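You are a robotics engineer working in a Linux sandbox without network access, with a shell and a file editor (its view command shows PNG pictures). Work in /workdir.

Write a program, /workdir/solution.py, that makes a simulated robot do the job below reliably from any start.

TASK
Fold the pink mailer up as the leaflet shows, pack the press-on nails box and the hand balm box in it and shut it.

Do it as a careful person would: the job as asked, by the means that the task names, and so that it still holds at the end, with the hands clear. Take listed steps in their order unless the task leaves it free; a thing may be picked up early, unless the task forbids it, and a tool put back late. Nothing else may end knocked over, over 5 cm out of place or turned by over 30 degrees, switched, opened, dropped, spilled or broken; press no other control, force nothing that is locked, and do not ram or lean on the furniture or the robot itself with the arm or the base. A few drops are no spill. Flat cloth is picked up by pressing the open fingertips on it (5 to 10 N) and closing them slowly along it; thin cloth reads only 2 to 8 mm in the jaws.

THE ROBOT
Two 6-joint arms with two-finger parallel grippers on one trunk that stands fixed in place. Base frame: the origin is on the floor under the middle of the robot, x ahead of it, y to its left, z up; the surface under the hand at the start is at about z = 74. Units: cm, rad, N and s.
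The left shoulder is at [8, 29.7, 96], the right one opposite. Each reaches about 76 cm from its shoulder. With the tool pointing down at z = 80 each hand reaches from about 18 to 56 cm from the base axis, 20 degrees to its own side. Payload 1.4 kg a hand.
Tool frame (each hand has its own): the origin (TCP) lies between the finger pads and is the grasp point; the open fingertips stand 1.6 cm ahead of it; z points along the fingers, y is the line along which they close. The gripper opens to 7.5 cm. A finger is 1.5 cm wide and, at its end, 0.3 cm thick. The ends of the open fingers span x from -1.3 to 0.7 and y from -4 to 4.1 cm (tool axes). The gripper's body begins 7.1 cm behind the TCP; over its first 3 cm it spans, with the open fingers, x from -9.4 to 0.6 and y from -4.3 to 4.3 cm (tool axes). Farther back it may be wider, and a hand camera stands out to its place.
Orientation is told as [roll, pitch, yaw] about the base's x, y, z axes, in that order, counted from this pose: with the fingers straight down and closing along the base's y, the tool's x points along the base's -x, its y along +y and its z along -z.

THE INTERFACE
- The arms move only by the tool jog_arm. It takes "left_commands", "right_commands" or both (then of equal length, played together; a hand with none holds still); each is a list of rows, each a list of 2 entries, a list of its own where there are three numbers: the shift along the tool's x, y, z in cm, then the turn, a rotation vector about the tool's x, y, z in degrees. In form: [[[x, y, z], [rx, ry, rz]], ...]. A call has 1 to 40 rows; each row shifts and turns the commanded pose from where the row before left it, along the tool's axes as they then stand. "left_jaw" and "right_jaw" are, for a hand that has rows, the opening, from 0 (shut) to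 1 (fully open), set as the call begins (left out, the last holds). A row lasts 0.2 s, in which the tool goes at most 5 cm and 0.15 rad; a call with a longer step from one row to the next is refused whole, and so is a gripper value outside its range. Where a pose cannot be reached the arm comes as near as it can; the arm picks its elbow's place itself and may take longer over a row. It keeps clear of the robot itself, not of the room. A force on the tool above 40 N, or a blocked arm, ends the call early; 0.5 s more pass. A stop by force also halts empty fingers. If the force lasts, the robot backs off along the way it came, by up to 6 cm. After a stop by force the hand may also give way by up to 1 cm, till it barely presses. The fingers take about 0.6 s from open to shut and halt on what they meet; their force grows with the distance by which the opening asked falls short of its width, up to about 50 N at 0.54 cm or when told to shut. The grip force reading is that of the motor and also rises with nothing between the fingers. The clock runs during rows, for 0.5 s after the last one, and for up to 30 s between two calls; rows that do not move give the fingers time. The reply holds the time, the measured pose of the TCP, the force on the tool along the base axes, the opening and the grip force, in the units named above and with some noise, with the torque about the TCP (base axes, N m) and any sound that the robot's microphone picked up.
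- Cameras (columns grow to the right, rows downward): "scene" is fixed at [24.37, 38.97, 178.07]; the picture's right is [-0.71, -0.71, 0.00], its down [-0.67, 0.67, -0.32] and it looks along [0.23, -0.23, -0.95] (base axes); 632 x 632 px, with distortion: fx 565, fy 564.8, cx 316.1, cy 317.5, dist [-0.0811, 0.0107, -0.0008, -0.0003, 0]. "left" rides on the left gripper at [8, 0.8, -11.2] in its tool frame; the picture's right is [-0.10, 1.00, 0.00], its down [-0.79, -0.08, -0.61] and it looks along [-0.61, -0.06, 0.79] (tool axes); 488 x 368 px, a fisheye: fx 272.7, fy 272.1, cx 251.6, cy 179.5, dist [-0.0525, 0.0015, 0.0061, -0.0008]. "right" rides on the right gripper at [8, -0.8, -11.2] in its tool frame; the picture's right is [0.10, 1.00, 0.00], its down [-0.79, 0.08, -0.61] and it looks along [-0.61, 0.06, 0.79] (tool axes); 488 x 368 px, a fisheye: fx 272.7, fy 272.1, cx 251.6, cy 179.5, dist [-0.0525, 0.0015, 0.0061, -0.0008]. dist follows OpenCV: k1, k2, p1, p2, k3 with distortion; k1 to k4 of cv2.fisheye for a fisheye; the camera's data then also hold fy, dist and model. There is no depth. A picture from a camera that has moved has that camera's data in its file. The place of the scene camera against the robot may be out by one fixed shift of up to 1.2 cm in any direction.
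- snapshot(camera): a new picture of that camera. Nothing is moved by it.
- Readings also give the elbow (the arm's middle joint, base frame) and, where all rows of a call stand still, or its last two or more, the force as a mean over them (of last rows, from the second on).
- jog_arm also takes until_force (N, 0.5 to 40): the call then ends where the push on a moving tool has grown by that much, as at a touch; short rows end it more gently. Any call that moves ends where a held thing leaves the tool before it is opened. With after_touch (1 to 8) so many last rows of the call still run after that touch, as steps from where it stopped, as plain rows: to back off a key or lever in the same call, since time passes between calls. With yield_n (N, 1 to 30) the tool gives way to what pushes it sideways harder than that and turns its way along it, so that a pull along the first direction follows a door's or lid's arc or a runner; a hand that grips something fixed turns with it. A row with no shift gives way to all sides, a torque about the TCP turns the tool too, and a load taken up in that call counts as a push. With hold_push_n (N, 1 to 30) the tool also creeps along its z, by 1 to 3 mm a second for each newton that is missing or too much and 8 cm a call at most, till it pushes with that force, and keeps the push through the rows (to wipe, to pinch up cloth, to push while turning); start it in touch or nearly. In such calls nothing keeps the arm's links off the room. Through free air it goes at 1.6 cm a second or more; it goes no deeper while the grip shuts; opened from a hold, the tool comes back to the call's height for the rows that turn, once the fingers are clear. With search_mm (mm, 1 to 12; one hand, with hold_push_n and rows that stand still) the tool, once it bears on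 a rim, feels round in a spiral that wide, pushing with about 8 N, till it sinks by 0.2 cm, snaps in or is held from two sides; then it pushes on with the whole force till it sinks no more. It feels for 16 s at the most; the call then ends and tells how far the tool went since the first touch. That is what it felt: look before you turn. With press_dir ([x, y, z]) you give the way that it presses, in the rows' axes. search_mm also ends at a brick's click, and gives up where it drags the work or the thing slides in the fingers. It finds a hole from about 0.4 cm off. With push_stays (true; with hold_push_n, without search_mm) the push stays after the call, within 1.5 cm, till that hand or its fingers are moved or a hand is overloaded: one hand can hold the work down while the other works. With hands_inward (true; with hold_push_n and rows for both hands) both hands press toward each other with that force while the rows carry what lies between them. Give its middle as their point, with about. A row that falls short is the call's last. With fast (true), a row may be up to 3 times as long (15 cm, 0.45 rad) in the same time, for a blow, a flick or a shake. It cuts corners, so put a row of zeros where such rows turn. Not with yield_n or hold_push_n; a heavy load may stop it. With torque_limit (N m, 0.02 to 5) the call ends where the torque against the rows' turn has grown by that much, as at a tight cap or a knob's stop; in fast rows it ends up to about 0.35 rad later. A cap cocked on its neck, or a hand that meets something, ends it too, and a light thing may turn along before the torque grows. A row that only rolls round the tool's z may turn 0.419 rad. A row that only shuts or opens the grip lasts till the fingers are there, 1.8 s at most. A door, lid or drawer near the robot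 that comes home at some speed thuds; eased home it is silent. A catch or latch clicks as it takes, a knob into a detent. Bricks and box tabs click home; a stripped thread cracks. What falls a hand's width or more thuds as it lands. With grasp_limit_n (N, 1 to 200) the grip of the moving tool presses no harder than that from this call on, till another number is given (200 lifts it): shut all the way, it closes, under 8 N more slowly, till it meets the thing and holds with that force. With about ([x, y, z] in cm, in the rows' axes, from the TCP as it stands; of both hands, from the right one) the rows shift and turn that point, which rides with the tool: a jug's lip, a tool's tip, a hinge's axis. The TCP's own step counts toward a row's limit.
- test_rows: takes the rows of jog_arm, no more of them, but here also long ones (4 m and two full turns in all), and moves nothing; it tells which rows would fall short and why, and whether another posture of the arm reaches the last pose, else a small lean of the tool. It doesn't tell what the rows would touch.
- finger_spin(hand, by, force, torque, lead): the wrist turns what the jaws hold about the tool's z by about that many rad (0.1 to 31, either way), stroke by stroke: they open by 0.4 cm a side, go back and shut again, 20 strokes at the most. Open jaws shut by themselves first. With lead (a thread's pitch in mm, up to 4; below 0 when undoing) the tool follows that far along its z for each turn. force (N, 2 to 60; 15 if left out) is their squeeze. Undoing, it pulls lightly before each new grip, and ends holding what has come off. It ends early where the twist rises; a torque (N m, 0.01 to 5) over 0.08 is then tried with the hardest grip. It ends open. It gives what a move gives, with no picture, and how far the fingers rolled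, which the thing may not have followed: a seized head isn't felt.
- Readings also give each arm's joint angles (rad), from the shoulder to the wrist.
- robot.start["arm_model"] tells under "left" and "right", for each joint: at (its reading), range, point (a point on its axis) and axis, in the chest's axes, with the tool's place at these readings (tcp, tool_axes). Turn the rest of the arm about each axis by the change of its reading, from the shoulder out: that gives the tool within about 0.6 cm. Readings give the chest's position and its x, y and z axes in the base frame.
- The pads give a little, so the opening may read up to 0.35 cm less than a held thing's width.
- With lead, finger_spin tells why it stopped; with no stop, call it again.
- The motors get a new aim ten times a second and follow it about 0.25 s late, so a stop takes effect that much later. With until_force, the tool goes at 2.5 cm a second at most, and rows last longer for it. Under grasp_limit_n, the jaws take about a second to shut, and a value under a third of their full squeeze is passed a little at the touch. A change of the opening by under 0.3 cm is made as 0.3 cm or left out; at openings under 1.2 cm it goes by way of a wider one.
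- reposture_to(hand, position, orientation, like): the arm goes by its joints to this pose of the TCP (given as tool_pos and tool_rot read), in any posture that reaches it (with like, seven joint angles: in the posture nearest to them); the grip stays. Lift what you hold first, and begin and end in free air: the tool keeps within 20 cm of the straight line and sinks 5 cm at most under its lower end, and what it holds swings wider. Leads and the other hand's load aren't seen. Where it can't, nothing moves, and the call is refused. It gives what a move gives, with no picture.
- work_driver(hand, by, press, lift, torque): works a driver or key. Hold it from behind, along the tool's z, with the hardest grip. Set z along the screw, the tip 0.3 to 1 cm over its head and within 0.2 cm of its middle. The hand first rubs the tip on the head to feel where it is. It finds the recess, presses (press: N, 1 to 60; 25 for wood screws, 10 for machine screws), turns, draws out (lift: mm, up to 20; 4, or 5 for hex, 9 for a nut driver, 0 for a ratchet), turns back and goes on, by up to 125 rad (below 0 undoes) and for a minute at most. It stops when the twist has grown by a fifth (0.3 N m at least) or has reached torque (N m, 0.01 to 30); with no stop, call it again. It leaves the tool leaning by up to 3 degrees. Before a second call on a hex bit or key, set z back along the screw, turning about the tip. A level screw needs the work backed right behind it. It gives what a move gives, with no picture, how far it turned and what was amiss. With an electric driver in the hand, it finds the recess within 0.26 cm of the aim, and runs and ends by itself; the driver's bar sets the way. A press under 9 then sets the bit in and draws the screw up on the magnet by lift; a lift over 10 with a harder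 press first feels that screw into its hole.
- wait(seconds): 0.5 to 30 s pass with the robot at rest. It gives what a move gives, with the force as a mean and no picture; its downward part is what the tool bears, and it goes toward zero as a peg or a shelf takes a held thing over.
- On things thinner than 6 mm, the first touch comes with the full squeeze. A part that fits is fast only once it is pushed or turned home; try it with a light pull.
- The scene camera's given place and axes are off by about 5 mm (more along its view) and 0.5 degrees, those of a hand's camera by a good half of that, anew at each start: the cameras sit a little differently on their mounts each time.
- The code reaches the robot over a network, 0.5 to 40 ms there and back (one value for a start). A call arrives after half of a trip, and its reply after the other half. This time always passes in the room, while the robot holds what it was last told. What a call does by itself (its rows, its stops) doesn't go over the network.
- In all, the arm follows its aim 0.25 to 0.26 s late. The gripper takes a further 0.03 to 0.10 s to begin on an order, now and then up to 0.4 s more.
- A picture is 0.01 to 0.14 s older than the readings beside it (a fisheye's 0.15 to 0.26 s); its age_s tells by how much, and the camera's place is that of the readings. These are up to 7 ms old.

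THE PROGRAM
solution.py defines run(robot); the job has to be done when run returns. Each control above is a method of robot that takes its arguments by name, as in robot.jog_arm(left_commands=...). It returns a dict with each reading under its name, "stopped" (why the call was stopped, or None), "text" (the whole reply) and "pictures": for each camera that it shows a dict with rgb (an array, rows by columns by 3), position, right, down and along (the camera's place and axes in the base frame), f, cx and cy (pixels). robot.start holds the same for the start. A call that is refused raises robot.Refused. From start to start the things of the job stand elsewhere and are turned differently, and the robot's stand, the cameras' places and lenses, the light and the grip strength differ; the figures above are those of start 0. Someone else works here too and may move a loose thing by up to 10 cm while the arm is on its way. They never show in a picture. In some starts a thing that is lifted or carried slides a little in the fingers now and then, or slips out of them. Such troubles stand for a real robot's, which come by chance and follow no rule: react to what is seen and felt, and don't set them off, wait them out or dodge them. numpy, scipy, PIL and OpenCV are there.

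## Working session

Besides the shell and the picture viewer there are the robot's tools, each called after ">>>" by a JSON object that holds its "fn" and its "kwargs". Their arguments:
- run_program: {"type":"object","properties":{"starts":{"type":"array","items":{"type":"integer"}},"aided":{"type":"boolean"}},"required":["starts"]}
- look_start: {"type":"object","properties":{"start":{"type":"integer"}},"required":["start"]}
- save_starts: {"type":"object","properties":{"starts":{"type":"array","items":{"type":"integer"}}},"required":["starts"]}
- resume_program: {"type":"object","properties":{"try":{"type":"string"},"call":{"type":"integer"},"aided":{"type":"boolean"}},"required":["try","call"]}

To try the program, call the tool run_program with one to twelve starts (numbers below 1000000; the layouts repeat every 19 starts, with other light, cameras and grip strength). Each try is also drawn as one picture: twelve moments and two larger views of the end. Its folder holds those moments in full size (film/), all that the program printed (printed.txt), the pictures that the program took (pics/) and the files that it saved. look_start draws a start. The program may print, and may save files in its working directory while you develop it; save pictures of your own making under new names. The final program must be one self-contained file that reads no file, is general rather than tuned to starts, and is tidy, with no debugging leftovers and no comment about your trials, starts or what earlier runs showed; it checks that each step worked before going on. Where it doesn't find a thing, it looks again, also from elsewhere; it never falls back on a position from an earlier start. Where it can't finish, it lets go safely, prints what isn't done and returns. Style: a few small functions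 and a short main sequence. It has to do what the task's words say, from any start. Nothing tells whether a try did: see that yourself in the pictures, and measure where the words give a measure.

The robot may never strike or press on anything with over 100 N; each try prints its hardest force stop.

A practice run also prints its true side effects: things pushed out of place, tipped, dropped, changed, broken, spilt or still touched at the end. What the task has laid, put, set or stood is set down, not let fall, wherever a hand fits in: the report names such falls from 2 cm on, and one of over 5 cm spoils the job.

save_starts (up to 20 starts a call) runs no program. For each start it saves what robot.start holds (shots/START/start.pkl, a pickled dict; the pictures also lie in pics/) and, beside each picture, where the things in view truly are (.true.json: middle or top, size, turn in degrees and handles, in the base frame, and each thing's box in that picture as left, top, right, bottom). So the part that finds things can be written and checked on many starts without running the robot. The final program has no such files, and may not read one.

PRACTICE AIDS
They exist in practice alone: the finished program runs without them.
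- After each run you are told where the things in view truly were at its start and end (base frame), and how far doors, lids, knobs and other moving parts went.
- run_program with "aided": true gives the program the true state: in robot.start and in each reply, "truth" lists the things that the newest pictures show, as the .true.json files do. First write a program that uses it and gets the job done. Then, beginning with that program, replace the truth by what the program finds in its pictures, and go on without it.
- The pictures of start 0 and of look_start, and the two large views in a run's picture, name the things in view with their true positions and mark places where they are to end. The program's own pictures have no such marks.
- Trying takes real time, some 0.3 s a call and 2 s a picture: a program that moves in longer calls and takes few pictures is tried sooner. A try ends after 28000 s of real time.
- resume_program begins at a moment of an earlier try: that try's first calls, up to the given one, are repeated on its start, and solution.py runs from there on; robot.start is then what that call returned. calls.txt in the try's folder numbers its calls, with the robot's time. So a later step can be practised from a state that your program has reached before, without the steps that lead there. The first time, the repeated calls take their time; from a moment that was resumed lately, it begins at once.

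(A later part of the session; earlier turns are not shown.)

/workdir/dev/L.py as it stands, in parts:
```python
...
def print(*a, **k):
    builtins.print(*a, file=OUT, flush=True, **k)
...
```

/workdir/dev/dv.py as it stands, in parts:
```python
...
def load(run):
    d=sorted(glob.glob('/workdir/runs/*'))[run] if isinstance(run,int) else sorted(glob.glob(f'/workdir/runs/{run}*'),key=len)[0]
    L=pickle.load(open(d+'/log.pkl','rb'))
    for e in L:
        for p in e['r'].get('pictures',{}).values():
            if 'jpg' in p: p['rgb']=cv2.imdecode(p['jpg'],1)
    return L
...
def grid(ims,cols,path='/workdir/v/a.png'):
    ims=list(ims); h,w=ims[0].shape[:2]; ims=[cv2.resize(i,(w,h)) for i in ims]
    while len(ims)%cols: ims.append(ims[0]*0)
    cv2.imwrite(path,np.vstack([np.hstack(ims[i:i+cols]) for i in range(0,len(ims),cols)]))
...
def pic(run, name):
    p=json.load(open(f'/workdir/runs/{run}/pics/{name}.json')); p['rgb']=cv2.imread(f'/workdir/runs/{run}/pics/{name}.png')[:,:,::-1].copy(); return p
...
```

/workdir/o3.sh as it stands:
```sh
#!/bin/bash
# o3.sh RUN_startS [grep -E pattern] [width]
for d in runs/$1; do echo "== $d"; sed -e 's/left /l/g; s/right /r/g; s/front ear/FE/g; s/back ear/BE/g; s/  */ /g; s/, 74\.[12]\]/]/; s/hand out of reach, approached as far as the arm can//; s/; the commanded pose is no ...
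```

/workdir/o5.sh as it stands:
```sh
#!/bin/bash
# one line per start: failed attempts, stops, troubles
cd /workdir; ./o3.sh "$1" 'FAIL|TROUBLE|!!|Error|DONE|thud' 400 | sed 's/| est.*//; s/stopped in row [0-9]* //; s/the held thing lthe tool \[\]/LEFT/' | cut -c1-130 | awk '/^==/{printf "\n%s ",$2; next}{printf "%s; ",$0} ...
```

>>> {"fn": "run_program", "kwargs": {"starts": [105,70,201,124,257,50015,48,111], "aided": true}}

```text
start 105: the program ran to its end; ended at 653 s after 560 calls; force stops 0; side effects: none; picture: runs/082_start105/film.png
truly, at the start (base frame, cm): pink mailer middle [23.1, 21.4, 74.1], turned -75.0 degrees; press-on nails box middle [42.0, -9.3, 75.6], turned -92.0 degrees; pink mailer inside top [23.5, 21.5, 74.3], turned -75.0 degrees; hand balm box middle [51.3, -9.6, 75.6], turned -92.0 degrees; guest towel middle [23.6, -39.0, 76.1], its own corners [[19.2, -34.2, 74.3], [25.2, -40.5, 74.6], [31.5, -49.0, 74.6], [28.8, -28.4, 74.5]], 35% lying open; pink mailer back wall middle [31.3, 23.7, 74.1], turned to -0.0 degrees (shut 90.0, open 0.0); pink mailer lid middle [39.4, 25.9, 74.1], turned to -0.0 degrees (shut 90.0, open 0.0); pink mailer left back ear middle [28.2, 34.7, 74.1], turned to 0.0 degrees (shut 90.0, open 0.0); pink mailer left lid wing middle [36.8, 35.9, 74.1], turned to 0.0 degrees (shut 90.0, open 0.0); pink mailer left outer wall middle [19.8, 33.2, 74.1], turned to -0.0 degrees (shut 90.0, open 0.0); pink mailer right back ear middle [34.2, 12.5, 74.1], turned to 0.0 degrees (shut 90.0, open 0.0); pink mailer right lid wing middle [42.2, 15.9, 74.1], turned to 0.0 degrees (shut 90.0, open 0.0); pink mailer left wall top middle [19.0, 36.3, 74.1], turned to 0.0 degrees (shut 90.0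, open 0.0); pink mailer right outer wall middle [26.3, 9.6, 74.1], turned to -0.0 degrees (shut 90.0, open 0.0); pink mailer front wall middle [14.9, 19.1, 74.1], turned to 0.0 degrees (shut 90.0, open 0.0); pink mailer tuck flap middle [47.2, 28.0, 74.1], turned to -0.0 degrees (shut 90.0, open 0.0)
truly, at the end (base frame, cm): pink mailer left wall top middle [35.0, 23.7, 80.0], turned to 82.0 degrees (shut 90.0, open 0.0); pink mailer right wall top middle [35.0, 5.7, 80.0], turned to 82.2 degrees (shut 90.0, open 0.0); pink mailer left outer wall middle [35.0, 24.0, 77.1], turned to 89.6 degrees (shut 90.0, open 0.0); pink mailer left inner wall middle [35.0, 23.3, 77.2], turned to 97.2 degrees (shut 90.0, open 0.0); pink mailer right outer wall middle [35.0, 5.3, 77.1], turned to 89.6 degrees (shut 90.0, open 0.0); pink mailer right inner wall middle [35.0, 6.0, 77.2], turned to 97.0 degrees (shut 90.0, open 0.0); pink mailer lid middle [35.1, 14.7, 79.7], turned to 91.4 degrees (shut 90.0, open 0.0); pink mailer front wall middle [29.3, 14.7, 77.0], turned to 89.3 degrees (shut 90.0, open 0.0); order board middle [46.5, -9.5, 74.4], turned -92.0 degrees; guest towel middle [23.6, -39.0, 76.1], its own corners [[19.2, -34.2, 74.3], [25.2, -40.5, 74.6], [31.5, -49.0, 74.6], [28.8, -28.4, 74.5]], 35% lying open; staff t-shirt middle [30.6, 73.8, 79.0], its own corners (two of the hem, then the upper outer ends) [[34.9, 83.8, 74.6], [33.1, 80.5, 74.5], [26.6, 83.5, 77.5], [28.1, 83.5, 74.8]], the middle of its top edge [28.4, 68.0, 82.2], 12% lying open; wash tub middle [30.0, 73.5, 78.0], turned 0.0 degrees
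truly, parts that move: pink mailer back wall turns from 90 (shut) to 0 (open) degrees: -0 at the start, -0 to 91.3 on the way, 91.1 at the end; pink mailer lid turns from 90 (shut) to 0 (open) degrees: -0 at the start, -13.3 to 91.4 on the way, 91.4 at the end; pink mailer left back ear turns from 90 (shut) to 0 (open) degrees: 0 at the start, 0 to 172 on the way, 89.5 at the end; pink mailer left lid wing turns from 90 (shut) to 0 (open) degrees: 0 at the start, 0 to 172 on the way, 100.1 at the end; pink mailer left outer wall turns from 90 (shut) to 0 (open) degrees: -0 at the start, -0.1 to 90.9 on the way, 89.6 at the end; pink mailer right back ear turns from 90 (shut) to 0 (open) degrees: 0 at the start, 0 to 172 on the way, 89.5 at the end; pink mailer right lid wing turns from 90 (shut) to 0 (open) degrees: 0 at the start, 0 to 172 on the way, 99.7 at the end; pink mailer left wall top turns from 90 (shut) to 0 (open) degrees: 0 at the start, -0.2 to 98.3 on the way, 82 at the end

start 70: the program ran to its end; ended at 632 s after 556 calls; force stops 0; side effects: none; picture: runs/082_start70/film.png
truly, at the start (base frame, cm): pink mailer middle [25.3, 19.0, 74.1], turned -73.0 degrees; press-on nails box middle [43.3, -13.6, 75.6], turned -115.0 degrees; pink mailer inside top [25.6, 19.1, 74.3], turned -73.0 degrees; hand balm box middle [51.8, -17.5, 75.6], turned -115.0 degrees; guest towel middle [23.6, -44.0, 76.1], its own corners [[19.2, -39.2, 74.3], [25.2, -45.5, 74.6], [31.5, -54.0, 74.6], [28.8, -33.4, 74.5]], 35% lying open; pink mailer back wall middle [33.5, 21.5, 74.1], turned to -0.0 degrees (shut 90.0, open 0.0); pink mailer right outer wall middle [28.8, 7.3, 74.1], turned to -0.0 degrees (shut 90.0, open 0.0); pink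 mailer right back ear middle [36.6, 10.4, 74.1], turned to 0.0 degrees (shut 90.0, open 0.0); pink mailer right wall top middle [29.7, 4.2, 74.1], turned to 0.0 degrees (shut 90.0, open 0.0); pink mailer front wall middle [17.1, 16.5, 74.1], turned to 0.0 degrees (shut 90.0, open 0.0); pink mailer right front ear middle [20.5, 5.6, 74.1], turned to -0.0 degrees (shut 90.0, open 0.0); pink mailer lid middle [41.5, 23.9, 74.1], turned to -0.0 degrees (shut 90.0, open 0.0); pink mailer right inner wall middle [30.7, 1.1, 74.1], turned to 0.0 degrees (shut 90.0, open 0.0); pink mailer right lid wing middle [44.6, 14.0, 74.1], turned to 0.0 degrees (shut 90.0, open 0.0); pink mailer left back ear middle [30.0, 32.4, 74.1], turned to 0.0 degrees (shut 90.0, open 0.0); pink mailer left outer wall middle [21.7, 30.7, 74.1], turned to -0.0 degrees (shut 90.0, open 0.0)
truly, at the end (base frame, cm): pink mailer left wall top middle [34.5, 24.4, 80.0], turned to 81.8 degrees (shut 90.0, open 0.0); pink mailer right wall top middle [35.3, 6.4, 80.0], turned to 80.8 degrees (shut 90.0, open 0.0); pink mailer right outer wall middle [35.3, 6.1, 77.1], turned to 89.6 degrees (shut 90.0, open 0.0); pink mailer left outer wall middle [34.4, 24.7, 77.1], turned to 89.6 degrees (shut 90.0, open 0.0); pink mailer right inner wall middle [35.3, 6.8, 77.2], turned to 98.4 degrees (shut 90.0, open 0.0); pink mailer left inner wall middle [34.5, 24.0, 77.2], turned to 97.4 degrees (shut 90.0, open 0.0); pink mailer lid middle [34.9, 15.4, 79.7], turned to 91.3 degrees (shut 90.0, open 0.0); pink mailer front wall middle [29.2, 15.1, 77.0], turned to 89.3 degrees (shut 90.0, open 0.0); order board middle [47.4, -15.5, 74.4], turned -115.0 degrees; staff t-shirt middle [30.6, 68.8, 79.0],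 its own corners (two of the hem, then the upper outer ends) [[34.9, 78.8, 74.6], [33.1, 75.5, 74.5], [26.6, 78.5, 77.5], [28.1, 78.5, 74.8]], the middle of its top edge [28.4, 63.0, 82.2], 12% lying open; wash tub middle [30.0, 68.5, 78.0], turned 0.0 degrees; guest towel middle [23.6, -44.0, 76.1], its own corners [[19.2, -39.2, 74.3], [25.2, -45.5, 74.6], [31.5, -54.0, 74.6], [28.8, -33.4, 74.5]], 35% lying open
truly, parts that move: pink mailer back wall turns from 90 (shut) to 0 (open) degrees: -0 at the start, -0 to 91.3 on the way, 91.2 at the end; pink mailer right outer wall turns from 90 (shut) to 0 (open) degrees: -0 at the start, -0.1 to 90.6 on the way, 89.6 at the end; pink mailer right back ear turns from 90 (shut) to 0 (open) degrees: 0 at the start, 0 to 172 on the way, 89.5 at the end; pink mailer right wall top turns from 90 (shut) to 0 (open) degrees: 0 at the start, -0.5 to 98.7 on the way, 80.8 at the end; pink mailer front wall turns from 90 (shut) to 0 (open) degrees: 0 at the start, 0 to 160.7 on the way, 89.3 at the end; pink mailer right front ear turns from 90 (shut) to 0 (open) degrees: -0 at the start, -77.5 to 172 on the way, 89.5 at the end; pink mailer lid turns from 90 (shut) to 0 (open) degrees: -0 at the start, -14.5 to 91.3 on the way, 91.3 at the end; pink mailer right inner wall turns from 90 (shut) to 0 (open) degrees: 0 at the start, 0 to 107.4 on the way, 98.4 at the end

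start 201: the program ran to its end; ended at 648 s after 565 calls; force stops 0; side effects: none; picture: runs/082_start201/film.png
truly, at the start (base frame, cm): pink mailer middle [29.3, 7.1, 74.1], turned -67.0 degrees; press-on nails box middle [42.4, -19.4, 75.6], turned -154.0 degrees; pink mailer inside top [29.7, 7.3, 74.3], turned -67.0 degrees; hand balm box middle [46.5, -27.8, 75.6], turned -154.0 degrees; pink mailer back wall middle [37.2, 10.5, 74.1], turned to -0.0 degrees (shut 90.0, open 0.0); order board middle [44.4, -23.5, 74.4], turned -154.0 degrees; pink mailer front wall middle [21.5, 3.8, 74.1], turned to 0.0 degrees (shut 90.0, open 0.0); pink mailer right inner wall middle [36.7, -10.0, 74.1], turned to 0.0 degrees (shut 90.0, open 0.0); pink mailer right outer wall middle [34.1, -4.1, 74.1], turned to -0.0 degrees (shut 90.0, open 0.0); pink mailer right back ear middle [41.6, -0.1, 74.1], turned to 0.0 degrees (shut 90.0, open 0.0); pink mailer left outer wall middle [24.5, 18.4, 74.1], turned to -0.0 degrees (shut 90.0, open 0.0); pink mailer left back ear middle [32.5, 21.0, 74.1], turned to 0.0 degrees (shut 90.0, open 0.0); pink mailer lid middle [44.9, 13.8, 74.1], turned to -0.0 degrees (shut 90.0, open 0.0); pink mailer right wall top middle [35.4, -7.1, 74.1], turned to 0.0 degrees (shut 90.0, open 0.0); pink mailer right front ear middle [26.1, -6.7, 74.1], turned to -0.0 degrees (shut 90.0, open 0.0); pink mailer left wall top middle [23.2, 21.4, 74.1], turned to 0.0 degrees (shut 90.0, open 0.0)
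truly, at the end (base frame, cm): pink mailer left wall top middle [32.9, 23.4, 80.0], turned to 80.9 degrees (shut 90.0, open 0.0); pink mailer right wall top middle [34.0, 5.4, 80.0], turned to 81.5 degrees (shut 90.0, open 0.0); pink mailer left outer wall middle [32.9, 23.8, 77.1], turned to 89.6 degrees (shut 90.0, open 0.0); pink mailer right outer wall middle [34.1, 5.1, 77.1], turned to 89.6 degrees (shut 90.0, open 0.0); pink mailer left inner wall middle [32.9, 23.1, 77.2], turned to 98.3 degrees (shut 90.0, open 0.0); pink mailer right inner wall middle [34.0, 5.8, 77.2], turned to 97.7 degrees (shut 90.0, open 0.0); pink mailer front wall middle [27.8, 14.1, 77.0], turned to 89.4 degrees (shut 90.0, open 0.0); pink mailer lid middle [33.5, 14.4, 79.7], turned to 91.4 degrees (shut 90.0, open 0.0); order board middle [44.6, -26.2, 74.4], turned -151.0 degrees; staff t-shirt middle [30.6, 63.8, 79.0], its own corners (two of the hem, then the upper outer ends) [[34.9, 73.8, 74.6], [33.1, 70.5, 74.5], [26.6, 73.5, 77.5], [28.1, 73.5, 74.8]], the middle of its top edge [28.4, 58.0, 82.2], 12% lying open; wash tub middle [30.0, 63.5, 78.0], turned 0.0 degrees
truly, parts that move: pink mailer back wall turns from 90 (shut) to 0 (open) degrees: -0 at the start, -0 to 91.3 on the way, 91 at the end; pink mailer front wall turns from 90 (shut) to 0 (open) degrees: 0 at the start, 0 to 160 on the way, 89.4 at the end; pink mailer right inner wall turns from 90 (shut) to 0 (open) degrees: 0 at the start, 0 to 108.3 on the way, 97.7 at the end; pink mailer right outer wall turns from 90 (shut) to 0 (open) degrees: -0 at the start, -0.1 to 90.6 on the way, 89.6 at the end; pink mailer right back ear turns from 90 (shut) to 0 (open) degrees: 0 at the start, 0 to 172 on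 the way, 89.5 at the end; pink mailer left outer wall turns from 90 (shut) to 0 (open) degrees: -0 at the start, -0.1 to 90.8 on the way, 89.6 at the end; pink mailer left back ear turns from 90 (shut) to 0 (open) degrees: 0 at the start, 0 to 172 on the way, 89.5 at the end; pink mailer lid turns from 90 (shut) to 0 (open) degrees: -0 at the start, -14.3 to 91.4 on the way, 91.4 at the end

start 124: the program ran to its end; ended at 658 s after 569 calls; force stops 0; side effects: none; picture: runs/082_start124/film.png
truly, at the start (base frame, cm): pink mailer middle [23.1, 21.4, 74.1], turned -75.0 degrees; press-on nails box middle [42.0, -9.3, 75.6], turned -92.0 degrees; pink mailer inside top [23.5, 21.5, 74.3], turned -75.0 degrees; hand balm box middle [51.3, -9.6, 75.6], turned -92.0 degrees; guest towel middle [23.6, -39.0, 76.1], its own corners [[19.2, -34.2, 74.3], [25.2, -40.5, 74.6], [31.5, -49.0, 74.6], [28.8, -28.4, 74.5]], 35% lying open; pink mailer back wall middle [31.3, 23.7, 74.1], turned to -0.0 degrees (shut 90.0, open 0.0); pink mailer lid middle [39.4, 25.9, 74.1], turned to -0.0 degrees (shut 90.0, open 0.0); pink mailer right back ear middle [34.2, 12.5, 74.1], turned to 0.0 degrees (shut 90.0, open 0.0); pink mailer left back ear middle [28.2, 34.7, 74.1], turned to 0.0 degrees (shut 90.0, open 0.0); pink mailer right lid wing middle [42.2, 15.9, 74.1], turned to 0.0 degrees (shut 90.0, open 0.0); pink mailer left lid wing middle [36.8, 35.9, 74.1], turned to 0.0 degrees (shut 90.0, open 0.0); pink mailer right outer wall middle [26.3, 9.6, 74.1], turned to -0.0 degrees (shut 90.0, open 0.0); pink mailer left outer wall middle [19.8, 33.2, 74.1], turned to -0.0 degrees (shut 90.0, open 0.0); pink mailer tuck flap middle [47.2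, 28.0, 74.1], turned to -0.0 degrees (shut 90.0, open 0.0); pink mailer front wall middle [14.9, 19.1, 74.1], turned to 0.0 degrees (shut 90.0, open 0.0); pink mailer right wall top middle [27.2, 6.5, 74.1], turned to 0.0 degrees (shut 90.0, open 0.0)
truly, at the end (base frame, cm): pink mailer right wall top middle [33.5, 5.6, 80.0], turned to 80.7 degrees (shut 90.0, open 0.0); pink mailer left wall top middle [33.0, 23.6, 80.0], turned to 81.8 degrees (shut 90.0, open 0.0); pink mailer right outer wall middle [33.5, 5.3, 77.1], turned to 89.6 degrees (shut 90.0, open 0.0); pink mailer left outer wall middle [33.0, 24.0, 77.1], turned to 89.6 degrees (shut 90.0, open 0.0); pink mailer right inner wall middle [33.5, 6.0, 77.2], turned to 98.5 degrees (shut 90.0, open 0.0); pink mailer left inner wall middle [33.0, 23.3, 77.2], turned to 97.4 degrees (shut 90.0, open 0.0); pink mailer front wall middle [27.6, 14.5, 77.0], turned to 89.2 degrees (shut 90.0, open 0.0); pink mailer lid middle [33.3, 14.6, 79.7], turned to 91.2 degrees (shut 90.0, open 0.0); order board middle [46.5, -9.5, 74.4], turned -92.0 degrees; guest towel middle [23.6, -39.0, 76.1], its own corners [[19.2, -34.2, 74.3], [25.2, -40.5, 74.6], [31.5, -49.0, 74.6], [28.8, -28.4, 74.5]], 35% lying open; staff t-shirt middle [30.6, 73.8, 79.0], its own corners (two of the hem, then the upper outer ends) [[34.9, 83.8, 74.6], [33.1, 80.5, 74.5], [26.6, 83.5, 77.5], [28.1, 83.5, 74.8]], the middle of its top edge [28.4, 68.0, 82.2], 12% lying open; wash tub middle [30.0, 73.5, 78.0], turned 0.0 degrees
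truly, parts that move: pink mailer back wall turns from 90 (shut) to 0 (open) degrees: -0 at the start, -0 to 91.3 on the way, 91.2 at the end; pink mailer lid turns from 90 (shut) to 0 (open) degrees: -0 at the start, -13.6 to 91.2 on the way, 91.2 at the end; pink mailer right back ear turns from 90 (shut) to 0 (open) degrees: 0 at the start, 0 to 172 on the way, 89.5 at the end; pink mailer left back ear turns from 90 (shut) to 0 (open) degrees: 0 at the start, 0 to 172 on the way, 89.5 at the end; pink mailer right lid wing turns from 90 (shut) to 0 (open) degrees: 0 at the start, 0 to 172 on the way, 99.7 at the end; pink mailer left lid wing turns from 90 (shut) to 0 (open) degrees: 0 at the start, 0 to 172 on the way, 100 at the end; pink mailer right outer wall turns from 90 (shut) to 0 (open) degrees: -0 at the start, -0.1 to 90.7 on the way, 89.6 at the end; pink mailer left outer wall turns from 90 (shut) to 0 (open) degrees: -0 at the start, -0.1 to 90.7 on the way, 89.6 at the end

start 257: the program ran to its end; ended at 651 s after 570 calls; force stops 0; side effects: none; picture: runs/082_start257/film.png
truly, at the start (base frame, cm): pink mailer middle [23.1, 21.4, 74.1], turned -75.0 degrees; press-on nails box middle [42.0, -9.3, 75.6], turned -92.0 degrees; pink mailer inside top [23.5, 21.5, 74.3], turned -75.0 degrees; hand balm box middle [51.3, -9.6, 75.6], turned -92.0 degrees; guest towel middle [23.6, -39.0, 76.1], its own corners [[19.2, -34.2, 74.3], [25.2, -40.5, 74.6], [31.5, -49.0, 74.6], [28.8, -28.4, 74.5]], 35% lying open; pink mailer back wall middle [31.3, 23.7, 74.1], turned to -0.0 degrees (shut 90.0, open 0.0); pink mailer left back ear middle [28.2, 34.7, 74.1], turned to 0.0 degrees (shut 90.0, open 0.0); pink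 mailer left outer wall middle [19.8, 33.2, 74.1], turned to -0.0 degrees (shut 90.0, open 0.0); pink mailer lid middle [39.4, 25.9, 74.1], turned to -0.0 degrees (shut 90.0, open 0.0); pink mailer left lid wing middle [36.8, 35.9, 74.1], turned to 0.0 degrees (shut 90.0, open 0.0); pink mailer left wall top middle [19.0, 36.3, 74.1], turned to 0.0 degrees (shut 90.0, open 0.0); pink mailer left inner wall middle [18.1, 39.4, 74.1], turned to 0.0 degrees (shut 90.0, open 0.0); pink mailer front wall middle [14.9, 19.1, 74.1], turned to 0.0 degrees (shut 90.0, open 0.0); pink mailer right back ear middle [34.2, 12.5, 74.1], turned to 0.0 degrees (shut 90.0, open 0.0); pink mailer right outer wall middle [26.3, 9.6, 74.1], turned to -0.0 degrees (shut 90.0, open 0.0); pink mailer right lid wing middle [42.2, 15.9, 74.1], turned to 0.0 degrees (shut 90.0, open 0.0)
truly, at the end (base frame, cm): pink mailer left wall top middle [32.5, 23.4, 80.0], turned to 81.7 degrees (shut 90.0, open 0.0); pink mailer right wall top middle [33.9, 5.4, 80.0], turned to 81.1 degrees (shut 90.0, open 0.0); pink mailer left outer wall middle [32.5, 23.7, 77.1], turned to 89.6 degrees (shut 90.0, open 0.0); pink mailer left inner wall middle [32.6, 23.0, 77.2], turned to 97.5 degrees (shut 90.0, open 0.0); pink mailer right outer wall middle [34.0, 5.1, 77.1], turned to 89.6 degrees (shut 90.0, open 0.0); pink mailer right inner wall middle [33.9, 5.8, 77.2], turned to 98.1 degrees (shut 90.0, open 0.0); pink mailer lid middle [33.3, 14.4, 79.7], turned to 91.5 degrees (shut 90.0, open 0.0); pink mailer front wall middle [27.6, 13.9, 77.0], turned to 89.4 degrees (shut 90.0, open 0.0); order board middle [46.5, -9.5, 74.4], turned -92.0 degrees; pink mailer back wall middle [38.8, 14.8,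 77.1], turned to 90.9 degrees (shut 90.0, open 0.0); guest towel middle [23.6, -39.0, 76.1], its own corners [[19.2, -34.2, 74.3], [25.2, -40.5, 74.6], [31.5, -49.0, 74.6], [28.8, -28.4, 74.5]], 35% lying open; staff t-shirt middle [30.6, 73.8, 79.0], its own corners (two of the hem, then the upper outer ends) [[34.9, 83.8, 74.6], [33.1, 80.5, 74.5], [26.6, 83.5, 77.5], [28.1, 83.5, 74.8]], the middle of its top edge [28.4, 68.0, 82.2], 12% lying open; wash tub middle [30.0, 73.5, 78.0], turned 0.0 degrees
truly, parts that move: pink mailer back wall turns from 90 (shut) to 0 (open) degrees: -0 at the start, -0 to 91.3 on the way, 90.9 at the end; pink mailer left back ear turns from 90 (shut) to 0 (open) degrees: 0 at the start, 0 to 172 on the way, 89.5 at the end; pink mailer left outer wall turns from 90 (shut) to 0 (open) degrees: -0 at the start, -0 to 90.8 on the way, 89.6 at the end; pink mailer lid turns from 90 (shut) to 0 (open) degrees: -0 at the start, -14.5 to 91.5 on the way, 91.5 at the end; pink mailer left lid wing turns from 90 (shut) to 0 (open) degrees: 0 at the start, 0 to 172 on the way, 100 at the end; pink mailer left wall top turns from 90 (shut) to 0 (open) degrees: 0 at the start, -0.6 to 98 on the way, 81.7 at the end; pink mailer left inner wall turns from 90 (shut) to 0 (open) degrees: 0 at the start, 0 to 107.8 on the way, 97.5 at the end; pink mailer front wall turns from 90 (shut) to 0 (open) degrees: 0 at the start, 0 to 160.4 on the way, 89.4 at the end

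start 50015: the program ran to its end; ended at 680 s after 582 calls; force stops 0; side effects: none; picture: runs/082_start50015/film.png
truly, at the start (base frame, cm): pink mailer middle [37.1, 5.5, 74.1], turned -66.0 degrees; press-on nails box middle [49.1, -24.0, 75.6], turned 175.0 degrees; pink mailer inside top [37.5, 5.7, 74.3], turned -66.0 degrees; hand balm box middle [48.3, -33.3, 75.6], turned 175.0 degrees; guest towel middle [28.6, -54.0, 76.1], its own corners [[24.2, -49.2, 74.3], [30.2, -55.5, 74.6], [36.5, -64.0, 74.6], [33.8, -43.4, 74.5]], 35% lying open; pink mailer front wall middle [29.3, 2.0, 74.1], turned to 0.0 degrees (shut 90.0, open 0.0); pink mailer left front ear middle [24.7, 12.6, 74.1], turned to -0.0 degrees (shut 90.0, open 0.0); pink mailer left outer wall middle [32.1, 16.7, 74.1], turned to -0.0 degrees (shut 90.0, open 0.0); pink mailer right front ear middle [34.1, -8.4, 74.1], turned to -0.0 degrees (shut 90.0, open 0.0); pink mailer left wall top middle [30.8, 19.7, 74.1], turned to 0.0 degrees (shut 90.0, open 0.0); pink mailer right outer wall middle [42.1, -5.7, 74.1], turned to -0.0 degrees (shut 90.0, open 0.0); pink mailer back wall middle [44.9, 9.0, 74.1], turned to -0.0 degrees (shut 90.0, open 0.0); pink mailer left inner wall middle [29.5, 22.6, 74.1], turned to 0.0 degrees (shut 90.0, open 0.0); pink mailer left back ear middle [40.1, 19.4, 74.1], turned to 0.0 degrees (shut 90.0, open 0.0); pink mailer right wall top middle [43.4, -8.6, 74.1], turned to 0.0 degrees (shut 90.0, open 0.0); pink mailer right back ear middle [49.5, -1.5, 74.1], turned to 0.0 degrees (shut 90.0, open 0.0)
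truly, at the end (base frame, cm): pink mailer right wall top middle [34.9, 4.6, 80.0], turned to 81.5 degrees (shut 90.0, open 0.0); pink mailer left wall top middle [35.3, 22.6, 80.0], turned to 82.1 degrees (shut 90.0, open 0.0); pink mailer right outer wall middle [34.9, 4.3, 77.1], turned to 89.6 degrees (shut 90.0, open 0.0); pink mailer left outer wall middle [35.3, 23.0, 77.1], turned to 89.6 degrees (shut 90.0, open 0.0); pink mailer right inner wall middle [34.9, 5.0, 77.2], turned to 97.8 degrees (shut 90.0, open 0.0); pink mailer left inner wall middle [35.3, 22.2, 77.2], turned to 97.1 degrees (shut 90.0, open 0.0); pink mailer left lid wing middle [35.3, 21.4, 77.6], turned to 100.1 degrees (shut 90.0, open 0.0); pink mailer lid middle [35.1, 13.6, 79.7], turned to 91.2 degrees (shut 90.0, open 0.0); pink mailer front wall middle [29.4, 13.7, 77.0], turned to 89.2 degrees (shut 90.0, open 0.0); pink mailer back wall middle [40.7, 13.5, 77.1], turned to 91.3 degrees (shut 90.0, open 0.0); staff t-shirt middle [35.6, 58.8, 79.0], its own corners (two of the hem, then the upper outer ends) [[39.9, 68.8, 74.6], [38.1, 65.5, 74.5], [31.6, 68.5, 77.5], [33.1, 68.5, 74.8]], the middle of its top edge [33.4, 53.0, 82.2], 12% lying open; wash tub middle [35.0, 58.5, 78.0], turned 0.0 degrees; order board middle [48.7, -28.5, 74.4], turned 175.0 degrees
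truly, parts that move: pink mailer front wall turns from 90 (shut) to 0 (open) degrees: 0 at the start, 0 to 160.5 on the way, 89.2 at the end; pink mailer left front ear turns from 90 (shut) to 0 (open) degrees: -0 at the start, -76.6 to 172 on the way, 89.5 at the end; pink mailer left outer wall turns from 90 (shut) to 0 (open) degrees: -0 at the start, -0.1 to 90.8 on the way, 89.6 at the end; pink mailer right front ear turns from 90 (shut) to 0 (open) degrees: -0 at the start, -76.6 to 172 on the way, 89.5 at the end; pink mailer left wall top turns from 90 (shut) to 0 (open) degrees: 0 at the start, 0 to 98.8 on the way, 82.1 at the end; pink mailer right outer wall turns from 90 (shut) to 0 (open) degrees: -0 at the start, -0.1 to 90.9 on the way, 89.6 at the end; pink mailer back wall turns from 90 (shut) to 0 (open) degrees: -0 at the start, -0 to 91.3 on the way, 91.3 at the end; pink mailer left inner wall turns from 90 (shut) to 0 (open) degrees: 0 at the start, 0 to 104 on the way, 97.1 at the end

start 48: the program ran to its end; ended at 658 s after 564 calls; force stops 0; side effects: none; picture: runs/082_start48/film.png
truly, at the start (base frame, cm): pink mailer middle [23.1, 21.4, 74.1], turned -75.0 degrees; press-on nails box middle [42.0, -9.3, 75.6], turned -92.0 degrees; pink mailer inside top [23.5, 21.5, 74.3], turned -75.0 degrees; hand balm box middle [51.3, -9.6, 75.6], turned -92.0 degrees; guest towel middle [23.6, -39.0, 76.1], its own corners [[19.2, -34.2, 74.3], [25.2, -40.5, 74.6], [31.5, -49.0, 74.6], [28.8, -28.4, 74.5]], 35% lying open; pink mailer back wall middle [31.3, 23.7, 74.1], turned to -0.0 degrees (shut 90.0, open 0.0); pink mailer lid middle [39.4, 25.9, 74.1], turned to -0.0 degrees (shut 90.0, open 0.0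); pink mailer left lid wing middle [36.8, 35.9, 74.1], turned to 0.0 degrees (shut 90.0, open 0.0); pink mailer left back ear middle [28.2, 34.7, 74.1], turned to 0.0 degrees (shut 90.0, open 0.0); pink mailer tuck flap middle [47.2, 28.0, 74.1], turned to -0.0 degrees (shut 90.0, open 0.0); pink mailer right lid wing middle [42.2, 15.9, 74.1], turned to 0.0 degrees (shut 90.0, open 0.0); pink mailer right back ear middle [34.2, 12.5, 74.1], turned to 0.0 degrees (shut 90.0, open 0.0); pink mailer left outer wall middle [19.8, 33.2, 74.1], turned to -0.0 degrees (shut 90.0, open 0.0); pink mailer left wall top middle [19.0, 36.3, 74.1], turned to 0.0 degrees (shut 90.0, open 0.0); pink mailer right outer wall middle [26.3, 9.6, 74.1], turned to -0.0 degrees (shut 90.0, open 0.0); pink mailer left inner wall middle [18.1, 39.4, 74.1], turned to 0.0 degrees (shut 90.0, open 0.0)
truly, at the end (base frame, cm): pink mailer left wall top middle [34.5, 23.4, 80.0], turned to 81.5 degrees (shut 90.0, open 0.0); pink mailer right wall top middle [33.7, 5.4, 80.0], turned to 80.8 degrees (shut 90.0, open 0.0); pink mailer left outer wall middle [34.5, 23.7, 77.1], turned to 89.6 degrees (shut 90.0, open 0.0); pink mailer left inner wall middle [34.5, 23.0, 77.2], turned to 97.7 degrees (shut 90.0, open 0.0); pink mailer right outer wall middle [33.7, 5.0, 77.1], turned to 89.6 degrees (shut 90.0, open 0.0); pink mailer right inner wall middle [33.8, 5.7, 77.2], turned to 98.4 degrees (shut 90.0, open 0.0); pink mailer lid middle [34.2, 14.4, 79.7], turned to 91.5 degrees (shut 90.0, open 0.0); pink mailer front wall middle [28.4, 14.6, 77.0], turned to 89.4 degrees (shut 90.0, open 0.0); pink mailer back wall middle [39.7, 14.1, 77.1], turned to 90.9 degrees (shut 90.0, open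 0.0); order board middle [46.5, -9.5, 74.4], turned -92.0 degrees; guest towel middle [23.6, -39.0, 76.1], its own corners [[19.2, -34.2, 74.3], [25.2, -40.5, 74.6], [31.5, -49.0, 74.6], [28.8, -28.4, 74.5]], 35% lying open; staff t-shirt middle [30.6, 73.8, 79.0], its own corners (two of the hem, then the upper outer ends) [[34.9, 83.8, 74.6], [33.1, 80.5, 74.5], [26.6, 83.5, 77.5], [28.1, 83.5, 74.8]], the middle of its top edge [28.4, 68.0, 82.2], 12% lying open; wash tub middle [30.0, 73.5, 78.0], turned 0.0 degrees
truly, parts that move: pink mailer back wall turns from 90 (shut) to 0 (open) degrees: -0 at the start, -0 to 91.3 on the way, 90.9 at the end; pink mailer lid turns from 90 (shut) to 0 (open) degrees: -0 at the start, -14.5 to 91.5 on the way, 91.5 at the end; pink mailer left lid wing turns from 90 (shut) to 0 (open) degrees: 0 at the start, -1.4 to 172 on the way, 100.5 at the end; pink mailer left back ear turns from 90 (shut) to 0 (open) degrees: 0 at the start, 0 to 172 on the way, 89.5 at the end; pink mailer tuck flap turns from 90 (shut) to 0 (open) degrees: -0 at the start, -1.9 to 116.2 on the way, 88 at the end; pink mailer right lid wing turns from 90 (shut) to 0 (open) degrees: 0 at the start, -0.9 to 172 on the way, 99.7 at the end; pink mailer right back ear turns from 90 (shut) to 0 (open) degrees: 0 at the start, 0 to 172 on the way, 89.5 at the end; pink mailer left outer wall turns from 90 (shut) to 0 (open) degrees: -0 at the start, -0.1 to 90.7 on the way, 89.6 at the end

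start 111: the program ran to its end; ended at 649 s after 562 calls; force stops 0; side effects: none; picture: runs/082_start111/film.png
truly, at the start (base frame, cm): pink mailer middle [33.1, 16.2, 74.1], turned -129.0 degrees; press-on nails box middle [60.0, -24.6, 75.6], turned -6.0 degrees; pink mailer inside top [33.4, 15.9, 74.3], turned -129.0 degrees; hand balm box middle [61.0, -15.4, 75.6], turned -6.0 degrees; guest towel middle [28.6, -44.0, 76.1], its own corners [[24.2, -39.2, 74.3], [30.2, -45.5, 74.6], [36.5, -54.0, 74.6], [33.8, -33.4, 74.5]], 35% lying open; pink mailer right outer wall middle [25.4, 6.7, 74.1], turned to -0.0 degrees (shut 90.0, open 0.0); pink mailer back wall middle [39.8, 10.8, 74.1], turned to -0.0 degrees (shut 90.0, open 0.0); pink mailer front wall middle [26.5, 21.5, 74.1], turned to 0.0 degrees (shut 90.0, open 0.0); pink mailer right back ear middle [32.4, 2.0, 74.1], turned to 0.0 degrees (shut 90.0, open 0.0); pink mailer right front ear middle [19.3, 12.6, 74.1], turned to -0.0 degrees (shut 90.0, open 0.0); pink mailer right wall top middle [23.4, 4.1, 74.1], turned to 0.0 degrees (shut 90.0, open 0.0); pink mailer right inner wall middle [21.4, 1.7, 74.1], turned to 0.0 degrees (shut 90.0, open 0.0); pink mailer left outer wall middle [40.8, 25.7, 74.1], turned to -0.0 degrees (shut 90.0, open 0.0); pink mailer lid middle [46.3, 5.5, 74.1], turned to -0.0 degrees (shut 90.0, open 0.0); pink mailer left back ear middle [46.9, 19.8, 74.1], turned to 0.0 degrees (shut 90.0, open 0.0); pink mailer left front ear middle [33.8, 30.4, 74.1], turned to -0.0 degrees (shut 90.0, open 0.0)
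truly, at the end (base frame, cm): pink mailer left wall top middle [36.9, 22.8, 80.0], turned to 81.3 degrees (shut 90.0, open 0.0); pink mailer right wall top middle [37.2, 4.8, 80.0], turned to 81.1 degrees (shut 90.0, open 0.0); pink mailer left outer wall middle [36.9, 23.1, 77.1], turned to 89.6 degrees (shut 90.0, open 0.0); pink mailer right outer wall middle [37.2, 4.4, 77.1], turned to 89.6 degrees (shut 90.0, open 0.0); pink mailer left inner wall middle [36.9, 22.4, 77.2], turned to 97.9 degrees (shut 90.0, open 0.0); pink mailer right inner wall middle [37.2, 5.2, 77.2], turned to 98.1 degrees (shut 90.0, open 0.0); pink mailer lid middle [37.1, 13.8, 79.7], turned to 91.4 degrees (shut 90.0, open 0.0); pink mailer front wall middle [31.4, 13.7, 77.0], turned to 89.3 degrees (shut 90.0, open 0.0); pink mailer tuck flap middle [31.7, 13.7, 76.9], turned to 88.2 degrees (shut 90.0, open 0.0); pink mailer back wall middle [42.7, 13.9, 77.1], turned to 91.1 degrees (shut 90.0, open 0.0); order board middle [60.5, -20.2, 74.4], turned -6.0 degrees; staff t-shirt middle [35.6, 68.8, 79.0], its own corners (two of the hem, then the upper outer ends) [[39.9, 78.8, 74.6], [38.1, 75.5, 74.5], [31.6, 78.5, 77.5], [33.1, 78.5, 74.8]], the middle of its top edge [33.4, 63.0, 82.2], 12% lying open; wash tub middle [35.0, 68.5, 78.0], turned 0.0 degrees; guest towel middle [28.6, -44.0, 76.1], its own corners [[24.2, -39.2, 74.3], [30.2, -45.5, 74.6], [36.5, -54.0, 74.6], [33.8, -33.4, 74.5]], 35% lying open
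truly, parts that move: pink mailer right outer wall turns from 90 (shut) to 0 (open) degrees: -0 at the start, -0.1 to 90.8 on the way, 89.6 at the end; pink mailer back wall turns from 90 (shut) to 0 (open) degrees: -0 at the start, -0 to 91.3 on the way, 91.1 at the end; pink mailer front wall turns from 90 (shut) to 0 (open) degrees: 0 at the start, 0 to 160.7 on the way, 89.3 at the end; pink mailer right back ear turns from 90 (shut) to 0 (open) degrees: 0 at the start, 0 to 172 on the way, 89.5 at the end; pink mailer right front ear turns from 90 (shut) to 0 (open) degrees: -0 at the start, -77.2 to 172 on the way, 89.5 at the end; pink mailer right wall top turns from 90 (shut) to 0 (open) degrees: 0 at the start, 0 to 98.2 on the way, 81.1 at the end; pink mailer right inner wall turns from 90 (shut) to 0 (open) degrees: 0 at the start, 0 to 110.5 on the way, 98.1 at the end; pink mailer left outer wall turns from 90 (shut) to 0 (open) degrees: -0 at the start, -0.4 to 90.8 on the way, 89.6 at the end
```

```bash
cd /workdir; mkdir -p dev/old/v82 && cp dev/p[0-9]*.py dev/old/v82/; ./o5.sh '082*'; cd dev; cat > q9.py <<'E'
from dv import *
L=load('082_start201'); last=None
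for i,e in enumerate(L):
    for t in e['r'].get('truth') or []:
        if t['name']=='order board' and (t['centre'],t['yaw'])!=last: last=(t['centre'],t['yaw']); print(i+1,e['tag'],last)
        if t['name']=='pink mailer' and i<32 and 'pictures' in e['r']: print('   m',i+1,t['centre'],t['yaw'],e['extra'][0]['spot'])
ims=[pic('082_start201',n[-14:-5])['rgb'][:,:,::-1] for n in sorted(glob.glob('/workdir/runs/082_start201/pics/*scene.json'))[2:5]]
grid([cv2.resize(i,(420,420)) for i in ims],3)
E
python3 q9.py
```

```text
082_start105 209 raise_back; !! call 538 (lhand): LEFT; DONE; 
082_start111 215 raise_back; !! call 542 (lhand): LEFT; DONE; 
082_start124 43 rBE; 223 raise_back; !! call 549 (lhand): LEFT; DONE; 
082_start201 212 raise_back; !! call 545 (lhand): LEFT; DONE; 
082_start257 70 front; 223 raise_back; !! call 550 (lhand): LEFT; DONE; 
082_start48 !! call 206 None [('r', 'row 4 (row 4: the arm is stretched; short by 1.3 cm and 0.0 rad)')]; 212 raise_back; !! call 238 None [('l', "row 3 (row 3: the arm would meet the robot's body; short by 1.0 cm and 0.052 rad)")]; !! call 543 (lhand): LEFT; DONE; 
082_start50015 218 raise_back; !! call 395 (rhand): LEFT; 403 pack green; DONE; 
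082_start70 209 raise_back; !! call 536 (lhand): LEFT; DONE; 
   m 1 [29.3, 7.1, 74.1] -67.0 None
1 set_out_blank>clear_view>reposture ([44.4, -23.5, 74.4], -154.0)
   m 2 [29.3, 7.1, 74.1] -67.0 None
   m 3 [29.3, 7.1, 74.1] -67.0 None
   m 4 [29.3, 7.1, 74.1] -67.0 None
   m 5 [29.3, 7.1, 74.1] -67.0 (36, 4, -93)
   m 6 [34.9, 5.2, 74.2] -84.0 (36, 4, -93)
   m 7 [34.9, 5.2, 74.2] -84.0 (36, 4, -93)
   m 8 [34.9, 5.2, 74.2] -84.0 (36, 4, -93)
   m 9 [35.7, 4.8, 74.2] -90.0 (36, 4, -93)
   m 10 [35.7, 4.8, 74.2] -90.0 (36, 4, -93)
   m 11 [35.7, 4.8, 74.2] -90.0 (36, 4, -93)
   m 12 [36.0, 4.7, 74.2] -91.0 (36, 4, -93)
   m 13 [36.0, 4.7, 74.2] -91.0 (36, 4, -93)
   m 14 [36.0, 4.7, 74.2] -91.0 (36, 4, -93)
   m 15 [36.0, 4.7, 74.2] -91.0 (36, 4, -93)
   m 16 [36.0, 4.7, 74.2] -91.0 (36, 4, -93)
   m 17 [36.0, 4.7, 74.2] -91.0 (36, 4, -93)
   m 18 [36.0, 4.7, 74.2] -91.0 (36, 4, -93)
   m 19 [36.0, 4.7, 74.2] -91.0 (36, 4, -93)
   m 20 [36.0, 4.7, 74.2] -91.0 (36, 4, -93)
   m 21 [36.0, 4.7, 74.2] -91.0 (36, 4, -93)
   m 22 [36.0, 4.7, 74.2] -91.0 (36, 4, -93)
   m 23 [36.0, 4.7, 74.2] -91.0 (36, 4, -93)
   m 24 [36.0, 4.7, 74.2] -91.0 (36, 4, -93)
24 lift_edge>nip_edge>travel ([44.5, -26.1, 74.4], -151.0)
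   m 25 [36.0, 4.7, 74.2] -91.0 (36, 4, -93)
   m 26 [36.0, 4.7, 74.2] -91.0 (36, 4, -93)
   m 27 [36.0, 4.7, 74.2] -91.0 (36, 4, -93)
   m 28 [36.0, 4.7, 74.2] -91.0 (36, 4, -93)
   m 29 [35.8, 4.5, 74.2] -90.0 (36, 4, -93)
29 lift_edge>nip_edge>tip_up ([44.6, -26.2, 74.4], -151.0)
   m 30 [35.8, 4.7, 74.2] -90.0 (36, 4, -93)
   m 31 [35.8, 4.7, 74.2] -90.0 (36, 4, -93)
   m 32 [35.8, 4.7, 74.2] -90.0 (36, 4, -93)
```

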